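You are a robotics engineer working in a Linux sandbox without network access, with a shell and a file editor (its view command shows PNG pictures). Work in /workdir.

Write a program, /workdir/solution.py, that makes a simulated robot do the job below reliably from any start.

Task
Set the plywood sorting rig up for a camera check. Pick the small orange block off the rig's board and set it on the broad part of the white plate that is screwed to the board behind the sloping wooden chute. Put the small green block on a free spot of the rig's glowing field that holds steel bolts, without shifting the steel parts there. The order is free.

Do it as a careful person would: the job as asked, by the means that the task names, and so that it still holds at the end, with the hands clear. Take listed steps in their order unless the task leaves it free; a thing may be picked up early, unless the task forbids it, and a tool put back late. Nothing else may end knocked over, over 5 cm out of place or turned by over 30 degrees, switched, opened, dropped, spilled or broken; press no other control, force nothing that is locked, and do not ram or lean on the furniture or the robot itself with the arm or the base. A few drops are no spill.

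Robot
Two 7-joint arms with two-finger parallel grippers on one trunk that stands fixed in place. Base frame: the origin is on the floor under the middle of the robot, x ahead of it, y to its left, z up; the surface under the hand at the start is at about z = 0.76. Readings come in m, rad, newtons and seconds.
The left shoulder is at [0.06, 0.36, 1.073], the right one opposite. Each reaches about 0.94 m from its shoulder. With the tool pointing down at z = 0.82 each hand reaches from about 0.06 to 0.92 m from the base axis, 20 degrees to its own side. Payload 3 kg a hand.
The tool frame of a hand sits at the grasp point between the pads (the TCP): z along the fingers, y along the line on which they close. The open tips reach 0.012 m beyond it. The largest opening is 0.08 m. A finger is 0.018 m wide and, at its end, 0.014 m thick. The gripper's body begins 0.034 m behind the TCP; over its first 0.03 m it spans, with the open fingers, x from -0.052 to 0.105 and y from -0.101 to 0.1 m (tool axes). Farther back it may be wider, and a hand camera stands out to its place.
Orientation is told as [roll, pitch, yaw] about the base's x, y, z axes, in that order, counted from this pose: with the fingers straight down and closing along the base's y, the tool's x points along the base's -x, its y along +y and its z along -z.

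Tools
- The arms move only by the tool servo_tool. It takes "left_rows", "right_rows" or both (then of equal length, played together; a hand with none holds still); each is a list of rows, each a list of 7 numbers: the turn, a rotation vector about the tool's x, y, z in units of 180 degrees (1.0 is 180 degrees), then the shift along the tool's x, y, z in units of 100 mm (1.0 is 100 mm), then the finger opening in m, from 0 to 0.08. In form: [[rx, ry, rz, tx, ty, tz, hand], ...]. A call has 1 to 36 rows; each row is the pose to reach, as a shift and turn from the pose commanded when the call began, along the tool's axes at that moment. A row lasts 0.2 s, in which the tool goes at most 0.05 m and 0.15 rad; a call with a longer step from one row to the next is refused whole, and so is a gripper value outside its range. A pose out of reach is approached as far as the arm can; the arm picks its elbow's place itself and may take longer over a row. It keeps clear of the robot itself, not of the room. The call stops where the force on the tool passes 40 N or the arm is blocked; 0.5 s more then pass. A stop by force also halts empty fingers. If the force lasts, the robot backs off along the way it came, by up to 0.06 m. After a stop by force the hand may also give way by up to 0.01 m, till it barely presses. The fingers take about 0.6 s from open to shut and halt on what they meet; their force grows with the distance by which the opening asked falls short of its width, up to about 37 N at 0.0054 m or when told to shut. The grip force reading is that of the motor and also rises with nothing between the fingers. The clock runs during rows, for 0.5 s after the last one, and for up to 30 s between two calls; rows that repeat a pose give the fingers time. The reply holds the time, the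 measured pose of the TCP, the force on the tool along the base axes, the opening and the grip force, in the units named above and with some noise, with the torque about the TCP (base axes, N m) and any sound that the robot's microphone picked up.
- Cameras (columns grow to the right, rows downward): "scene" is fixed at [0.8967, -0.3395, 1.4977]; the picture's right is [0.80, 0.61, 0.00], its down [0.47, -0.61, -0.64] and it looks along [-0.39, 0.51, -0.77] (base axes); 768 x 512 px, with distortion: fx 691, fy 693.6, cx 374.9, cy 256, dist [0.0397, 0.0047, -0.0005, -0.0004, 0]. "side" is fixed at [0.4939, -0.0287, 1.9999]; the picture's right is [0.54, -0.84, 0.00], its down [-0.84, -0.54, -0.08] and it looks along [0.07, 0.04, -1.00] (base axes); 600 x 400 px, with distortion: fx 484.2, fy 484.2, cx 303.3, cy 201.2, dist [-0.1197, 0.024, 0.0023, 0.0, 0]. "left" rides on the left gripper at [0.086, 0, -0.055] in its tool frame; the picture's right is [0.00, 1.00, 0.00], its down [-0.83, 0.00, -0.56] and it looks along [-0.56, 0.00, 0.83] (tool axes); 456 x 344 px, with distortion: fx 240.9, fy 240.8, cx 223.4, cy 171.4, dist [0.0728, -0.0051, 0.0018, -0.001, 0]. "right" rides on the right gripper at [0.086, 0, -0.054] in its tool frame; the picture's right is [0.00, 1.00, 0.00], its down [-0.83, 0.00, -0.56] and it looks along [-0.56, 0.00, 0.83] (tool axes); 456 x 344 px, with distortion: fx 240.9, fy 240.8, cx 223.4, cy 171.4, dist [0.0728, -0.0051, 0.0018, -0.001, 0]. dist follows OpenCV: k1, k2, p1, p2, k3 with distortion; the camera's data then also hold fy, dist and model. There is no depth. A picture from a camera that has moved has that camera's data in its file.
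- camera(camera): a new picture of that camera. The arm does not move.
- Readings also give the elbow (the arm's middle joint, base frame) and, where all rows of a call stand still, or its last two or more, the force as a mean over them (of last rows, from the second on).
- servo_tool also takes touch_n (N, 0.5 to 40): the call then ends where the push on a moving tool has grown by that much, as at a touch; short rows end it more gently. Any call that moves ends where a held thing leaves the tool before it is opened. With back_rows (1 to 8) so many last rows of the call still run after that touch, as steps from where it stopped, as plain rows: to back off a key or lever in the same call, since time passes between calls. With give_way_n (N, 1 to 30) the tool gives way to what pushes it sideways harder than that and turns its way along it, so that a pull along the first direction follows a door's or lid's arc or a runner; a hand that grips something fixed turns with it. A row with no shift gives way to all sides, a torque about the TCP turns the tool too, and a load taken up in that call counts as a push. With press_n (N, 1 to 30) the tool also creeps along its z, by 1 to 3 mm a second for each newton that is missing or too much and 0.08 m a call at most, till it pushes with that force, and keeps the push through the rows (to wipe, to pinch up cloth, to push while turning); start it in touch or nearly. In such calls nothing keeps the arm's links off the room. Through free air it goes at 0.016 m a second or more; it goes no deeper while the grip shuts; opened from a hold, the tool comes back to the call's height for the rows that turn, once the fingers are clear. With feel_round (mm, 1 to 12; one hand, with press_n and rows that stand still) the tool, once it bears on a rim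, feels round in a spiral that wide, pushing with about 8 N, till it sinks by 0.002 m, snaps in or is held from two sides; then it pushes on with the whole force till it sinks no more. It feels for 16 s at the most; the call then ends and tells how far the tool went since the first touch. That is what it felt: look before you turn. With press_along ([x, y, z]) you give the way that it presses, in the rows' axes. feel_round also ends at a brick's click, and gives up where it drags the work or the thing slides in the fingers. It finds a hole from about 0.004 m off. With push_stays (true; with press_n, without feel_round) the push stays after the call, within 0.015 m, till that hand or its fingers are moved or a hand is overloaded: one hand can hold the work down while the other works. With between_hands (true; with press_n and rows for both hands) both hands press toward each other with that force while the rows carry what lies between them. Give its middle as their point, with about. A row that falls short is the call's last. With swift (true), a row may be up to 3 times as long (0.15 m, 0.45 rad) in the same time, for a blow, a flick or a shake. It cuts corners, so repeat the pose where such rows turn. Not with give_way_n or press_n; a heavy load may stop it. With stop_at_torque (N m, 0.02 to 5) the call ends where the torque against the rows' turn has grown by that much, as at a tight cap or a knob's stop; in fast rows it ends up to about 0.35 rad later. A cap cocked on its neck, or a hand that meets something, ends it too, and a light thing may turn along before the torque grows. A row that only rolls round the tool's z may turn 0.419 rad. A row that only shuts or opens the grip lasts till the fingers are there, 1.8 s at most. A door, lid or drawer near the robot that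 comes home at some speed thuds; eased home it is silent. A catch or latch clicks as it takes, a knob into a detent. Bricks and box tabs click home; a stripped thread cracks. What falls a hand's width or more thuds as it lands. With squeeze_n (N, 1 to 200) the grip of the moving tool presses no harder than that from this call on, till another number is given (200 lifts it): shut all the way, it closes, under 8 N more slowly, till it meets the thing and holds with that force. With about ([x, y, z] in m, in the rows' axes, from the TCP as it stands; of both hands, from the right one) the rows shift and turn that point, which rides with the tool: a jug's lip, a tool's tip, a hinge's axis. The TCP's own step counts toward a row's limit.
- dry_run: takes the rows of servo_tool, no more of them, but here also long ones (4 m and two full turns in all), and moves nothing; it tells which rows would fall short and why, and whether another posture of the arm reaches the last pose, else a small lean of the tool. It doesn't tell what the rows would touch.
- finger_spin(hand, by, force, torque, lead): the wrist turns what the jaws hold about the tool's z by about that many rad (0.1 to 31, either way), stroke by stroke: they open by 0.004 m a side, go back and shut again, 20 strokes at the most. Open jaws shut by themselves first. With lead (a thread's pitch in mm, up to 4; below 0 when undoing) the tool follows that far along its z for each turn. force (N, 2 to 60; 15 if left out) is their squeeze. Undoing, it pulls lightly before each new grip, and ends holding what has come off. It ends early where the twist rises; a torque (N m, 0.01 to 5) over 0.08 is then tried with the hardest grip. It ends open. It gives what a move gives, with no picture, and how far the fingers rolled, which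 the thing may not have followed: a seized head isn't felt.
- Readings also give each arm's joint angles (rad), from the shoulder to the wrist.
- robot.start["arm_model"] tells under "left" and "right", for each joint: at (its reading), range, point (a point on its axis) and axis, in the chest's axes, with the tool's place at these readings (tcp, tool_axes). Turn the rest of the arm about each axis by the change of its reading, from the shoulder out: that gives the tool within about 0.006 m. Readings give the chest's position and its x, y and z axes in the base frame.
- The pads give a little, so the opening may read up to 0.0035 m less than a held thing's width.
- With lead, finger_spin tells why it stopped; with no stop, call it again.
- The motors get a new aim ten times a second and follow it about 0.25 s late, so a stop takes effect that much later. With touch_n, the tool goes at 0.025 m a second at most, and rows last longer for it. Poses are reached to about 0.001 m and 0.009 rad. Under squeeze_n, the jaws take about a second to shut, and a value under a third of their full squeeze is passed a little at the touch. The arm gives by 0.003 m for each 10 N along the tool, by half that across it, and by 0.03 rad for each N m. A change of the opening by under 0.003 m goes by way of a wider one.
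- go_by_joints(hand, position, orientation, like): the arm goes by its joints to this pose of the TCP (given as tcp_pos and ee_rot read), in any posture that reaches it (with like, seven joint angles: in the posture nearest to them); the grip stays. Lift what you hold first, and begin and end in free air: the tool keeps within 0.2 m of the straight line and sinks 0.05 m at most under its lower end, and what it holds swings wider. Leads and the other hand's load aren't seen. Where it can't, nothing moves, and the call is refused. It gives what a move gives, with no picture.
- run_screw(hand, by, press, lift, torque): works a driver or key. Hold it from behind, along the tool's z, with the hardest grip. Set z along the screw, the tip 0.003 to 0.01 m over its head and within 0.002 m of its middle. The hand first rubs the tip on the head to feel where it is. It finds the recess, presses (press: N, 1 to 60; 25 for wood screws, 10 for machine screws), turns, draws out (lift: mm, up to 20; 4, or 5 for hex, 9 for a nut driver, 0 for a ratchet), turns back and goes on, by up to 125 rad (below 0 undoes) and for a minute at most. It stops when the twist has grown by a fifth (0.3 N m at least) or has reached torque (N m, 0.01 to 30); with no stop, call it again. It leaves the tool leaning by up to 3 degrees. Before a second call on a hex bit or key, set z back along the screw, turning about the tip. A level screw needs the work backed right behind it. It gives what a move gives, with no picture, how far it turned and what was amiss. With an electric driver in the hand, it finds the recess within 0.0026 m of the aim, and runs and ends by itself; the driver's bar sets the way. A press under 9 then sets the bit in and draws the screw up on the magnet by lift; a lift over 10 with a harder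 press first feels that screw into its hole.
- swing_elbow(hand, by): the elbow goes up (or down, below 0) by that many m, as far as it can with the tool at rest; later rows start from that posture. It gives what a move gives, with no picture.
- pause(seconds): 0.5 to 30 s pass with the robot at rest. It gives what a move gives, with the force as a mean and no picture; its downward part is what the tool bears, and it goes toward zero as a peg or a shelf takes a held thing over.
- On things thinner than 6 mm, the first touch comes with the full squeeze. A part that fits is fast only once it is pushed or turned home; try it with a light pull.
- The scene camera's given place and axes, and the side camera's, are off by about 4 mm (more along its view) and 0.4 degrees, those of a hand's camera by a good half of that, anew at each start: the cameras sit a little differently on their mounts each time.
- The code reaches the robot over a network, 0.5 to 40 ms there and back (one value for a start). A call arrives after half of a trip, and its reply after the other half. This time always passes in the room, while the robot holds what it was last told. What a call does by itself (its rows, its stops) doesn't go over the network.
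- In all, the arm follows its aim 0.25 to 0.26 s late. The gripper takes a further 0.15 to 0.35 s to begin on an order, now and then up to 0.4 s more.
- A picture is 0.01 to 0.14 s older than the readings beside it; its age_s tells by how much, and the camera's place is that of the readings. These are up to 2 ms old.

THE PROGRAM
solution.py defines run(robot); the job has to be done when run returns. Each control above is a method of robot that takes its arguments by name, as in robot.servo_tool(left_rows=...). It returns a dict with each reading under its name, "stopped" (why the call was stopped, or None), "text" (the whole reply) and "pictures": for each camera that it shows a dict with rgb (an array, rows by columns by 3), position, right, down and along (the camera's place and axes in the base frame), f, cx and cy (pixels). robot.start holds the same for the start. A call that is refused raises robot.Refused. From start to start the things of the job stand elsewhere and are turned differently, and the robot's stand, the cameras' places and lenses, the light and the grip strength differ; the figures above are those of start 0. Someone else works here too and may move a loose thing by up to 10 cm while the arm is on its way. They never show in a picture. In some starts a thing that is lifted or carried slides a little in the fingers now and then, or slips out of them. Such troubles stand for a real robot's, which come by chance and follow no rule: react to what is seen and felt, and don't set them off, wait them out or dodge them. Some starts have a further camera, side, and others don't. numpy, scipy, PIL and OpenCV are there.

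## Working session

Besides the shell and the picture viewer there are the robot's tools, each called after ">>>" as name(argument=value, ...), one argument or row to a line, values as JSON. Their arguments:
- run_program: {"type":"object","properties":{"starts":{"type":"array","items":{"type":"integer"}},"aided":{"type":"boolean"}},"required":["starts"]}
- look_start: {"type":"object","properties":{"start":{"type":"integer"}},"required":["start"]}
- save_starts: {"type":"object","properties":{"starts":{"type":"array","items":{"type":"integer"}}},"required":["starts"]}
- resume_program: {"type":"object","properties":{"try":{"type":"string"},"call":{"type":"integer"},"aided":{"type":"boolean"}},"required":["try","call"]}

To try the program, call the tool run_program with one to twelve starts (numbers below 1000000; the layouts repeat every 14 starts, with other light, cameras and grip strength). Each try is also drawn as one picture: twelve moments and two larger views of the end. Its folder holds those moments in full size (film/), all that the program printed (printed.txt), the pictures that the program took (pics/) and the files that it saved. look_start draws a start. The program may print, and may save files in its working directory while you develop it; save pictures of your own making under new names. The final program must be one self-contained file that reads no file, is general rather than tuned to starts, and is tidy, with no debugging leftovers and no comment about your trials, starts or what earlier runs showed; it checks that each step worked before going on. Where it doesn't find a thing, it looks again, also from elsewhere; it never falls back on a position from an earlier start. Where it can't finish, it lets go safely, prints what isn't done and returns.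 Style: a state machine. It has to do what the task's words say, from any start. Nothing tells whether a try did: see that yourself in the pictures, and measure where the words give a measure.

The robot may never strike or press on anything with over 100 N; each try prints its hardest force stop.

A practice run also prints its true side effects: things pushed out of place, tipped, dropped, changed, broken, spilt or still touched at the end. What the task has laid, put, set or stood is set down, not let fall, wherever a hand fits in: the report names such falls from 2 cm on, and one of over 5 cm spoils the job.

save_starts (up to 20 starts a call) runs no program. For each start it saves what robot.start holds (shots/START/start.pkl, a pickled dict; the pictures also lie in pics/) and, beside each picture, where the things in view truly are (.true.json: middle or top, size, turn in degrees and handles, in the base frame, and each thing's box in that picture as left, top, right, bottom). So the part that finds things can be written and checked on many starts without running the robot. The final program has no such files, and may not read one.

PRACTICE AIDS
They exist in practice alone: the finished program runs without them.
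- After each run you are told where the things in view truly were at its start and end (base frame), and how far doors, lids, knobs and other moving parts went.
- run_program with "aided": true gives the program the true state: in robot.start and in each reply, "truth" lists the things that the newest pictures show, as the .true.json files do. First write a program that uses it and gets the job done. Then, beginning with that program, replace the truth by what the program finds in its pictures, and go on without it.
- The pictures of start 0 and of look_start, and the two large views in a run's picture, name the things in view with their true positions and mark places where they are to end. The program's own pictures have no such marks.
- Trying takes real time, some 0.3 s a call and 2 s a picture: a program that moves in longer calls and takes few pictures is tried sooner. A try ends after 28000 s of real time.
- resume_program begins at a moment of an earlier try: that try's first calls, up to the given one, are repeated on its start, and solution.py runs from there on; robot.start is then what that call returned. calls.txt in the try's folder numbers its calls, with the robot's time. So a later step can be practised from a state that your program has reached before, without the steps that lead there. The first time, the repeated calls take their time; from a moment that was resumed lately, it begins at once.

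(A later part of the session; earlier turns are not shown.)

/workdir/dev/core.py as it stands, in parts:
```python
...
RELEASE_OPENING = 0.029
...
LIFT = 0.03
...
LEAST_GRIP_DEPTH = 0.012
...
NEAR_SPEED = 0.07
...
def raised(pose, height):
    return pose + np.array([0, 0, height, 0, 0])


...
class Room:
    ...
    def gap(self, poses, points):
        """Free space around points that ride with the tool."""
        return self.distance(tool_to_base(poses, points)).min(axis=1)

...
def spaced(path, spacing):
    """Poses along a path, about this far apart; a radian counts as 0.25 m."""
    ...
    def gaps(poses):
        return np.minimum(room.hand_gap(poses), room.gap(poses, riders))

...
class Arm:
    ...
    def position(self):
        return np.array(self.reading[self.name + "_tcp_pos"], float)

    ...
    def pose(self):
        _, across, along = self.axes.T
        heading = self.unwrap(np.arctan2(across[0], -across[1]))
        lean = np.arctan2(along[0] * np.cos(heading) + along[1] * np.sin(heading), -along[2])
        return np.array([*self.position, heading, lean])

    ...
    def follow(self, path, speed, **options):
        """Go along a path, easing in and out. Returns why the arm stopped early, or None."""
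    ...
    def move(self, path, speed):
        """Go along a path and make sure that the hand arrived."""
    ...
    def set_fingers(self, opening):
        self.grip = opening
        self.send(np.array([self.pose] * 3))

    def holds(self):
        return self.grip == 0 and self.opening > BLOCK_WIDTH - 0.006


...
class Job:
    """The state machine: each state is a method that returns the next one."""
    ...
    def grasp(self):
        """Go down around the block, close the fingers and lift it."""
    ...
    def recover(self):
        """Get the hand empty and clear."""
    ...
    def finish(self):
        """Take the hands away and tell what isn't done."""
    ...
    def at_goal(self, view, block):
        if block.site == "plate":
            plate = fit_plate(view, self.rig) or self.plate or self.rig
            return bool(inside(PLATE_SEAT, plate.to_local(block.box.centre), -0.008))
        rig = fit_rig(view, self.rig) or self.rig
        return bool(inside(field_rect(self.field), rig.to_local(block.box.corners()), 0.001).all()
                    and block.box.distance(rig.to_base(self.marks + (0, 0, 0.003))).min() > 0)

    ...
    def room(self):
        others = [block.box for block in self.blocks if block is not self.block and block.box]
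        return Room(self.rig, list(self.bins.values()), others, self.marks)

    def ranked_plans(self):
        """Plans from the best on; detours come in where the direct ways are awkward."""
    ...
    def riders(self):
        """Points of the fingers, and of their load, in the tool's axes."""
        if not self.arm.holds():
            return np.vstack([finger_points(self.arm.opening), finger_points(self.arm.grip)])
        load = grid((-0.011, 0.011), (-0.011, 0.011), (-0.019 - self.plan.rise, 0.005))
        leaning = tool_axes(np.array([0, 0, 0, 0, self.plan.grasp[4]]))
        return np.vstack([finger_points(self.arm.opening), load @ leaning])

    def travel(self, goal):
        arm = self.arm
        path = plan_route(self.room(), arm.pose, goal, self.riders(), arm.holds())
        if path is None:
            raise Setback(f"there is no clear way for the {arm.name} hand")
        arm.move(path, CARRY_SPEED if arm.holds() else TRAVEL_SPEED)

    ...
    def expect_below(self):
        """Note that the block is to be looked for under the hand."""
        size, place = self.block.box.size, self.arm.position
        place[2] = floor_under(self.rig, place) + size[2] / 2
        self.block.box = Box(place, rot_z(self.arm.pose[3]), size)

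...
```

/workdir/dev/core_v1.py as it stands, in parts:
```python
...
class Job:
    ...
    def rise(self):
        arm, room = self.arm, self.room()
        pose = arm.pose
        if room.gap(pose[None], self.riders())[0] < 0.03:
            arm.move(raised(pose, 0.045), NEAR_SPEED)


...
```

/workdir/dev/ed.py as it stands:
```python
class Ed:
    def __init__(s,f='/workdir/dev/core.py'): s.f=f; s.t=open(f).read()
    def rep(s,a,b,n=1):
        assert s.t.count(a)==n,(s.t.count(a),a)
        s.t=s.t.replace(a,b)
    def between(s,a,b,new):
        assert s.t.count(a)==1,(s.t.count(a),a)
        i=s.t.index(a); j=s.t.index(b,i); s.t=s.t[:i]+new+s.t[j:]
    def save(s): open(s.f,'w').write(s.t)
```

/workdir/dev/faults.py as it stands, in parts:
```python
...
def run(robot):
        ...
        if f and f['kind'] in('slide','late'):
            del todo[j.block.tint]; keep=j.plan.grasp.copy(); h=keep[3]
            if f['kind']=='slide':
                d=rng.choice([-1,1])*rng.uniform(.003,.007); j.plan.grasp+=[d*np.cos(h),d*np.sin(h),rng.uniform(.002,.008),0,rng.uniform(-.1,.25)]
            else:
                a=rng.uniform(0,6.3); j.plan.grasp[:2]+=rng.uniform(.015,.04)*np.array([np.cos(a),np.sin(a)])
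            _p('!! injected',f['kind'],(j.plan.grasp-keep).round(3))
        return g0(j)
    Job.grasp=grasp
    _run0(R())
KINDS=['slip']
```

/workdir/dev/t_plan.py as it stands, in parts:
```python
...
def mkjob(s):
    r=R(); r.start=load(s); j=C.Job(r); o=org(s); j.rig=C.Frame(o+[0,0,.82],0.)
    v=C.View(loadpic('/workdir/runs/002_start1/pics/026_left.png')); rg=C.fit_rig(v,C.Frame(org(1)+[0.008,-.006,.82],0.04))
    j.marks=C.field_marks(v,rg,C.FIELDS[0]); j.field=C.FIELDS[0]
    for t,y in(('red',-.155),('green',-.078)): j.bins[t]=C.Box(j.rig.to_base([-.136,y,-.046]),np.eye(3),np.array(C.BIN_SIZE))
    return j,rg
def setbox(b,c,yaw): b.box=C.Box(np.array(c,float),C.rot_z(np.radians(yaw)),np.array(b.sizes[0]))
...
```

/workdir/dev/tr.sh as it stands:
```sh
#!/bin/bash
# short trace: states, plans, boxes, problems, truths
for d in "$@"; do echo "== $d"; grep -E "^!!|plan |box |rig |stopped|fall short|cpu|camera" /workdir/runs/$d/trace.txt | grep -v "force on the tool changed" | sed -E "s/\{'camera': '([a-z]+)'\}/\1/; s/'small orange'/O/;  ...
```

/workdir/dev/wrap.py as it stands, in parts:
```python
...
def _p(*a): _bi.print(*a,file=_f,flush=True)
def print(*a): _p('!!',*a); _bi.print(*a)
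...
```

```bash
cd /workdir && sed -n '/injected slip at/,/>> inspect green/p' runs/009_start40/trace.txt | sed -E "s/, \('green test b'.*//" | cut -c1-175 | head -56; for r in 009_start42 009_start45 009_start46; do dev/tr.sh $r | grep -E "==|plan|!!|cpu"; done
```

```text
!! injected slip at [ 0.019 -0.167  0.082]
   [17] 40.4 right n=8 tcp=[0.7483, 0.0264, 0.9016] op=0.0 F=[0.0, 0.1, -0.6] q=[0.73, 0.78, -0.24, 1.58, 0.19, 0.29, -3.08] injected slip 
!! carry: the right arm stopped: injected slip
>> recover orange
   [18] 41.5 right n=3 tcp=[0.7479, 0.0259, 0.9021] op=0.0 F=[0.1, 0.3, -0.1] q=[0.72, 0.77, -0.23, 1.58, 0.19, 0.28, -3.09]  
   [19] 43.2 right n=6 tcp=[0.7482, 0.0257, 0.9451] op=0.0 F=[0.0, 0.0, 0.4] q=[0.72, 0.7, -0.24, 1.59, 0.16, 0.35, -3.07]  
>> choose orange
>> inspect orange
   [20] 44.5 right n=4 tcp=[0.7307, 0.0171, 0.9518] op=0.08 F=[-0.7, 0.4, -0.7] q=[0.61, 0.61, -0.1, 1.74, 0.18, 0.2, -3.27]  
   [21] camera {'camera': 'right'} [('small orange', [0.748, 0.028, 0.84], -69.0, 0)
      box [0.7491 0.0277 0.8405] 20.1 [0.022 0.022 0.027] False
>> decide orange
   [22] dry: every row is in reach
      plan right board [0.7489 0.0277 0.8546] [0. 4.] [-0.0502 -0.2351  0.0276] [14.  4.] 0.046 5.4
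      cpu 3.4
>> approach orange
   [23] 50.5 right n=9 tcp=[0.7138, 0.026, 0.9136] op=0.07 F=[-0.6, -0.2, 0.2] q=[0.75, 0.83, -0.3, 1.28, 0.22, 1.01, -2.7]  
   [24] camera {'camera': 'right'} [('small orange', [0.748, 0.028, 0.84], -69.0, 0)
      box [0.7456 0.0293 0.8335] 24.2 [0.022 0.022 0.027] False
>> decide orange
   [25] dry: every row is in reach
      plan right board [0.7454 0.0293 0.8476] [-1.  4.] [-0.0502 -0.2351  0.0276] [14.  4.] 0.046 6.4
      cpu 3.3
>> approach orange
   [26] 55.3 right n=3 tcp=[0.7447, 0.0284, 0.9073] op=0.07 F=[0.8, -0.6, -0.5] q=[0.69, 0.96, -0.28, 1.06, 0.22, 1.09, -2.7]  
   [27] camera {'camera': 'right'} [('small orange', [0.748, 0.028, 0.84], -69.0, 0)
      box [0.7443 0.0283 0.8335] 21.5 [0.022 0.022 0.027] False
>> grasp orange
   [28] 57.1 right n=4 tcp=[0.7445, 0.0291, 0.8842] op=0.046 F=[0.0, 0.6, -0.1] q=[0.69, 0.98, -0.28, 1.08, 0.22, 1.05, -2.69]  
   [29] 60.1 right n=12 tcp=[0.7442, 0.0291, 0.8467] op=0.046 F=[0.2, 0.3, 0.0] q=[0.7, 1.05, -0.29, 1.06, 0.25, 1.01, -2.7]  
   [30] 61.2 right n=3 tcp=[0.7444, 0.0288, 0.8465] op=0.0218 F=[-0.3, 0.5, 0.3] q=[0.69, 1.04, -0.29, 1.07, 0.26, 1.0, -2.71]  
   [31] 62.7 right n=5 tcp=[0.7435, 0.0295, 0.8791] op=0.0218 F=[0.4, -0.7, -0.2] q=[0.7, 1.0, -0.29, 1.07, 0.24, 1.05, -2.7]  
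>> carry orange
   [32] 65.2 right n=10 tcp=[0.6443, -0.051, 0.8819] op=0.0218 F=[-0.3, 0.7, 0.4] q=[0.75, 0.56, -0.28, 1.83, 0.19, 0.71, -3.0]  
>> aim orange
   [33] camera {'camera': 'right'} [('small orange', [0.653, -0.049, 0.876], -78.0, 1)
   [34] 66.6 right n=4 tcp=[0.6795, -0.042, 0.8765] op=0.0218 F=[0.0, 0.8, -0.2] q=[0.72, 0.67, -0.28, 1.66, 0.23, 0.78, -3.04]  
      plan right board [0.7441 0.0283 0.8476] [-1.  4.] [-0.0502 -0.2351  0.0276] [14.  4.] 0.046 6.4
>> set_down orange
   [35] 71.3 right n=21 tcp=[0.6782, -0.0413, 0.8399] op=0.0218 F=[-0.3, -0.2, 0.3] q=[0.71, 0.73, -0.26, 1.66, 0.23, 0.71, -3.03]  
!! set_down: the orange block does not bear on the board
>> recover orange
   [36] 72.4 right n=3 tcp=[0.6783, -0.0414, 0.84] op=0.0218 F=[0.2, -0.3, 0.3] q=[0.71, 0.73, -0.26, 1.66, 0.23, 0.71, -3.03]  
   [37] 73.7 right n=7 tcp=[0.7036, -0.0147, 0.8458] op=0.0218 F=[-0.8, -0.5, 1.6] q=[0.7, 0.82, -0.26, 1.48, 0.23, 0.81, -2.91] stopped in row 4 (right hand): the force on th
!! put_back: the right arm stopped: stopped in row 4 (right hand): the force on the tool passed its limit at 40 N (the readings are from after the stop); the commanded pose is
   [38] 74.8 right n=35 tcp=[0.6994, -0.0187, 0.8405] op=0.0218 F=[0.0, 0.4, 0.2] q=[0.7, 0.81, -0.26, 1.5, 0.23, 0.8, -2.92] stopped in row 3 (right hand): the force on the t
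   [39] 76.3 right n=3 tcp=[0.6995, -0.0187, 0.8408] op=0.0287 F=[-0.6, -0.9, 0.7] q=[0.7, 0.82, -0.26, 1.5, 0.22, 0.8, -2.92]  
   [40] 77.8 right n=5 tcp=[0.6984, -0.0181, 0.8802] op=0.0287 F=[-0.1, 0.3, -0.1] q=[0.71, 0.75, -0.26, 1.51, 0.2, 0.86, -2.9]  
   [41] 79.5 right n=6 tcp=[0.699, -0.0181, 0.9258] op=0.0287 F=[0.6, -0.5, 0.0] q=[0.7, 0.68, -0.26, 1.49, 0.18, 0.94, -2.89]  
>> choose orange
>> inspect orange
   [42] 81.6 right n=8 tcp=[0.6826, -0.0283, 0.9437] op=0.0797 F=[-0.8, 0.5, -0.2] q=[0.6, 0.47, -0.09, 2.01, 0.21, 0.06, -3.31]  
   [43] camera {'camera': 'right'} [('small orange', [0.708, -0.018, 0.833], -82.0, 0)
      box [ 0.7096 -0.0177  0.8335] 7.9 [0.022 0.022 0.027] False
>> decide orange
   [44] dry: every row is in reach
== 009_start42
 plan right plate [ 0.7014 -0.0684 0.8377] [24. 25.] [ 0.0849 -0.1246 0.0247] [27. 25.] 0.046 0.2
!! injected slip at [ 0.009 -0.177 0.096]
!! carry: the right arm stopped: injected slip
 plan right board [ 0.715 -0.046 0.8481] [-75. -8.] [-0.0496 -0.2349 0.0281] [12. -8.] 0.046 6.2
 cpu 4.2
 plan right board [ 0.7147 -0.0466 0.8481] [-75. -8.] [-0.0496 -0.2349 0.0281] [12. -8.] 0.046 6.2
 plan right plate [ 0.6799 -0.0894 0.8377] [11. 25.] [ 0.0849 -0.1246 0.0247] [27. 25.] 0.046 0.0
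 plan right plate [ 0.6803 -0.0907 0.8377] [11. 25.] [ 0.0841 -0.1254 0.0247] [27. 25.] 0.046 0.0
 plan left field [ 0.6192 -0.105 0.777 ] [-4. 16.] [-0.0172 0.0209 0.017 ] [-30. 16.] 0.046 1.0
!! injected slip at [-0.114 0.038 0.026]
!! carry: the left arm stopped: injected slip
 plan left field [0.6063 0.1821 0.7774] [-26. 20.] [-0.0074 0.0194 0.0174] [-25. 20.] 0.046 1.3
 plan left field [0.6068 0.1823 0.7774] [-26. 20.] [-0.0174 0.021 0.0174] [-30. 20.] 0.046 1.3
!! The orange block is on the plate.
!! The green block is on the field.
== 009_start45
 plan right plate [ 0.7004 -0.0201 0.8379] [23. 30.] [ 0.0846 -0.1245 0.0249] [19. 30.] 0.04 0.5
!! injected slip at [-0.018 -0.198 0.091]
!! carry: the right arm stopped: injected slip
 plan right plate [ 0.7145 -0.0098 0.8379] [39. 30.] [ 0.0846 -0.1245 0.0249] [19. 30.] 0.04 3.7
 cpu 4.4
 plan right plate [ 0.7146 -0.0089 0.8379] [39. 30.] [ 0.0838 -0.1216 0.0249] [20. 30.] 0.04 3.7
 plan left field [ 0.615 -0.0539 0.777 ] [-2. 16.] [-0.0172 0.0209 0.017 ] [-30. 16.] 0.046 0.8
!! injected slip at [-0.24 -0.145 -0.013]
!! carry: the left arm stopped: injected slip
 plan left field [0.4977 0.0425 0.777 ] [ 6. 16.] [-0.0172 0.0209 0.017 ] [-30. 16.] 0.046 0.8
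 plan left field [0.4986 0.0427 0.777 ] [ 6. 16.] [-0.0172 0.0209 0.017 ] [-30. 16.] 0.046 0.8
!! The orange block is on the plate.
!! The green block is on the field.
== 009_start46
 plan right plate [ 0.7507 -0.07 0.838 ] [25. 35.] [ 0.0844 -0.1247 0.025 ] [25. 35.] 0.046 1.1
!! injected slip at [-0.007 -0.19 0.102]
!! carry: the right arm stopped: injected slip
 plan right board [ 0.7778 -0.0498 0.849 ] [-67. -16.] [-0.0348 -0.2258 0.029 ] [-79. -16.] 0.046 6.2
 cpu 3.3
 plan right board [ 0.7773 -0.0485 0.849 ] [-67. -16.] [-0.0348 -0.2258 0.029 ] [-79. -16.] 0.046 6.2
 plan right plate [ 0.7454 -0.0841 0.838 ] [10. 35.] [ 0.0844 -0.1247 0.025 ] [25. 35.] 0.046 1.2
 plan right plate [ 0.7451 -0.0837 0.838 ] [10. 35.] [ 0.0826 -0.1231 0.025 ] [25. 35.] 0.046 1.2
 plan left field [ 0.6609 -0.1525 0.7774] [-16. 20.] [-0.0074 0.0194 0.0174] [-25. 20.] 0.046 2.2
!! injected slip at [-0.028 0.027 0.055]
!! aim: the left arm stopped: injected slip
 plan left table [0.7568 0.1677 0.8448] [-32. 28.] [-0.2413 -0.2395 -0.0352] [-22. 28.] 0.034 7.0
 cpu 5.3
 plan left table [0.7566 0.1678 0.8448] [-32. 28.] [-0.2413 -0.2395 -0.0352] [-22. 28.] 0.034 7.0
 plan left field [ 0.5399 -0.0991 0.777 ] [-22. 16.] [-0.0172 0.0209 0.017 ] [-30. 16.] 0.046 0.3
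 plan left field [ 0.5403 -0.0988 0.777 ] [-22. 16.] [-0.0172 0.0209 0.017 ] [-30. 16.] 0.046 0.3
!! The orange block is on the plate.
!! The green block is on the field.
```

View /workdir/runs/009_start40/film.png

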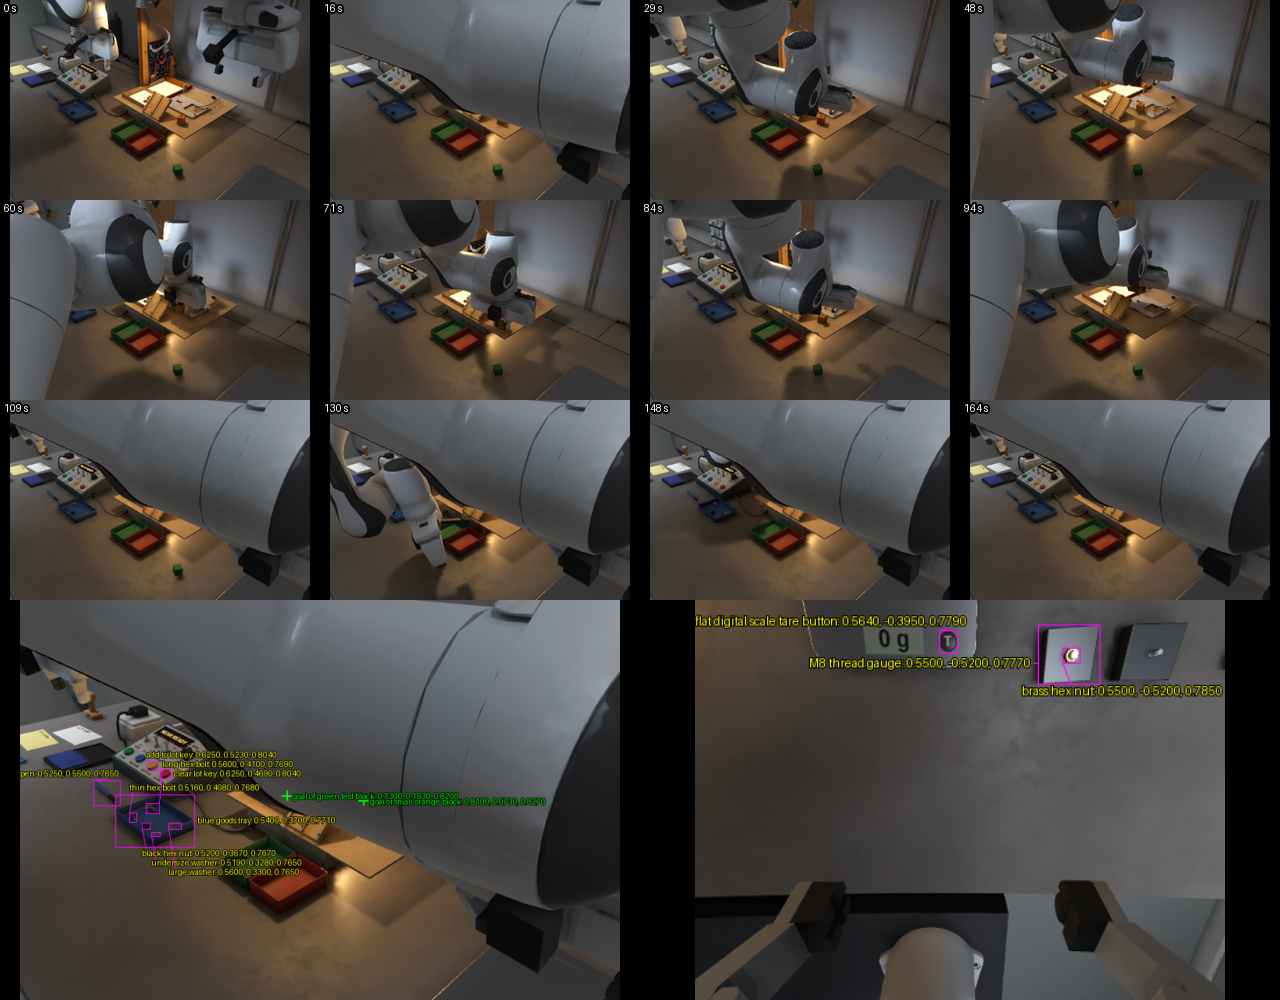

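```bash
cd /workdir/dev && cat > /tmp/e.py <<'E'
import sys; sys.path.insert(0,'/workdir/dev')
from ed import Ed
e=Ed()
e.rep("LEAST_GRIP_DEPTH = 0.012\n","LEAST_GRIP_DEPTH = 0.008\nHARMLESS_FALL = 0.04\n")
e.rep("0.003 - LEAST_GRIP_DEPTH, 3)","0.003 - LEAST_GRIP_DEPTH, 4)")
e.rep('''    margin = min(0.018, gaps(np.array([start, goal])).min() - 0.001)
''','''    at_ends = gaps(np.array([start, goal])).min()
    margin = np.clip(at_ends - 0.001, 0.005, 0.018)
''')
e.rep('''        if cost < best[0] and gaps(spaced(path, 0.015)).min() > margin - 0.004:
''','''        if (cost < best[0] and gaps(spaced(poses, 0.015)).min() > margin - 0.004
                and gaps(spaced(path, 0.015)).min() > min(margin, at_ends) - 0.004):
''')
e.rep('''        touched = self.arm.follow([raised(place, -0.008)], 0.01, touch_n=3)
''','''        touched = self.arm.follow([raised(place, -0.008 - self.plan.rise)], 0.01, touch_n=3)
''')
e.rep('''        try:
            self.travel(raised(self.plan.grasp, LIFT))
''','''        try:
            self.rise()
            self.travel(raised(self.plan.grasp, LIFT))
''')
e.between('''    def recover(self):''','''    def finish(self):''','''    def recover(self):
        """Get the hand empty and clear."""
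        arm = self.arm
        try:
            if arm.grip == 0:
                arm.set_fingers(0.0)
                if arm.holds():
                    self.put_back()
                else:
                    self.expect_below()
                    fall = arm.position[2] - self.block.box.centre[2]
                    self.block.released = fall < HARMLESS_FALL
                    arm.grip = RELEASE_OPENING
            self.rise()
        except (Setback, self.robot.Refused) as setback:
            print(f"recover: {setback}")
        return self.choose

''')
e.rep('''    def put_back(self):''','''    def rise(self):
        """Lift the fingers if they are close to something."""
        if self.room().gap(self.arm.pose[None], self.riders())[0] < 0.02:
            self.arm.move(raised(self.arm.pose, 0.035), NEAR_SPEED)

    def put_back(self):''')
e.rep('''    released: bool = False    # it was last let go of on its site
    placed: bool = False      # and was then seen to stand there
''','''    released: bool = False    # it last left the fingers on a surface or just above one
    on_site: bool = False     # it was last seen on its site
    placed: bool = False      # it needs no more handling
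''')
e.rep('''                self.block.placed = self.block.released and self.at_goal(view, self.block)
''','''                self.block.on_site = self.at_goal(view, self.block)
                self.block.placed = self.block.on_site and self.block.released
''')
e.rep('''                return self.approach
        self.block.tries += 2
''','''                return self.approach
        if self.block.on_site:
            self.block.placed = True
            return self.choose
        self.block.tries += 2
''')
e.rep('''        self.block.released = self.plan.site == self.block.site
''','')
e.rep('''        self.expect_below()
        arm.set_fingers(max''','''        self.expect_below()
        self.block.released = True
        arm.set_fingers(max''')
e.rep('''        if np.linalg.norm(shift) > 0.005 or abs(turn) > 0.15:
            return self.decide
''','''        if np.linalg.norm(shift) > 0.005 or abs(turn) > 0.15:
            self.block.on_site = False
            return self.decide
''')
e.save()
E
python3 /tmp/e.py && cat > /tmp/a.py <<'E'
import sys; sys.path.insert(0,'/workdir/dev')
from t_plan import *
for s,k,c,y in ((2,0,[.822,-.006,.8405],25),(1,0,[.815,-.01,.8405],25),(1,0,[.83,-.0,.8405],45),(5,1,[.779,.176,.831],48),(5,1,[.65,-.07,.771],10)):
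    j=mkjob(s)[0]; b=j.block=j.blocks[k]; setbox(b,c,y); t=time.time(); p=next(j.ranked_plans(),None)
    print(p and (p.arm.name,p.site,np.degrees(p.grasp[3:]).round(),p.rise,p.opening,p.cost),time.time()-t)
E
python3 /tmp/a.py; python3 t_plan.py | cut -c1-150 | grep -E "^(4|5|6) green"
```

```text
('right', 'board', array([25., 12.]), np.float64(0.016), 0.04, np.float64(8.286222125108079)) 2.915018320083618
('right', 'board', array([15., 16.]), np.float64(0.016), 0.046, np.float64(6.650850118317854)) 3.5043301582336426
('right', 'board', array([25., 16.]), np.float64(0.016), 0.046, np.float64(9.138124690479641)) 2.695493221282959
('left', 'table', array([73., 36.]), np.float64(0.011), 0.046, np.float64(9.09096730590799)) 4.440946817398071
None 5.634341478347778
4 green left field 2.5 1 h/l [-17.  20.] z 0.017 op 0.046 skew 20 place [-12.  18.] -30.0 gap [ 9. 16.] f [17.] str [ 66. 131.] 5.5s
5 green left table 6.8 1 h/l [-11.  20.] z 0.025 op 0.034 skew 15 place [-241. -240.] -22.0 gap [15. 19.] f [4.] str [103. 192.] 5.6s
6 green left field 5.0 1 h/l [34. 25.] z 0.018 op 0.04 skew -15 place [-13.  18.] -30.0 gap [ 5. 19.] f [4.] str [ 67. 176.] 4.5s
```

```bash
cd /workdir/dev && cat > /tmp/e.py <<'E'
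import sys; sys.path.insert(0,'/workdir/dev')
from ed import Ed
e=Ed()
e.rep('''                    self.block.released = fall < HARMLESS_FALL
                    arm.grip = RELEASE_OPENING
            self.rise()
        except (Setback, self.robot.Refused) as setback:
            print(f"recover: {setback}")
''','''                    self.block.released = fall < HARMLESS_FALL
            self.rise()
        except (Setback, self.robot.Refused) as setback:
            print(f"recover: {setback}")
        arm.grip = max(arm.grip, RELEASE_OPENING)
''')
e.save()
e=Ed('/workdir/dev/faults.py')
e.rep("    Job.grasp=grasp\n",'''    i0=Job.inspect
    def inspect(j):
        f=todo.get(j.block.tint)
        if f and f['kind'] in('moved','lost'):
            del todo[j.block.tint]; a=rng.uniform(0,6.3); d=.1*np.array([np.cos(a),np.sin(a),0]); j.block.box.centre+=d
            _p('!! injected',f['kind'],d.round(3))
            if f['kind']=='lost':
                j.block.box=None; j.fixed_cameras=[]; return j.choose
        return i0(j)
    Job.grasp=grasp; Job.inspect=inspect
''')
e.rep("KINDS=['slip']","KINDS=['slide','slide','late','late','moved','lost']")
e.save()
E
python3 /tmp/e.py && cat core.py wrap.py faults.py > ../solution.py
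```

```text
(no output)
```

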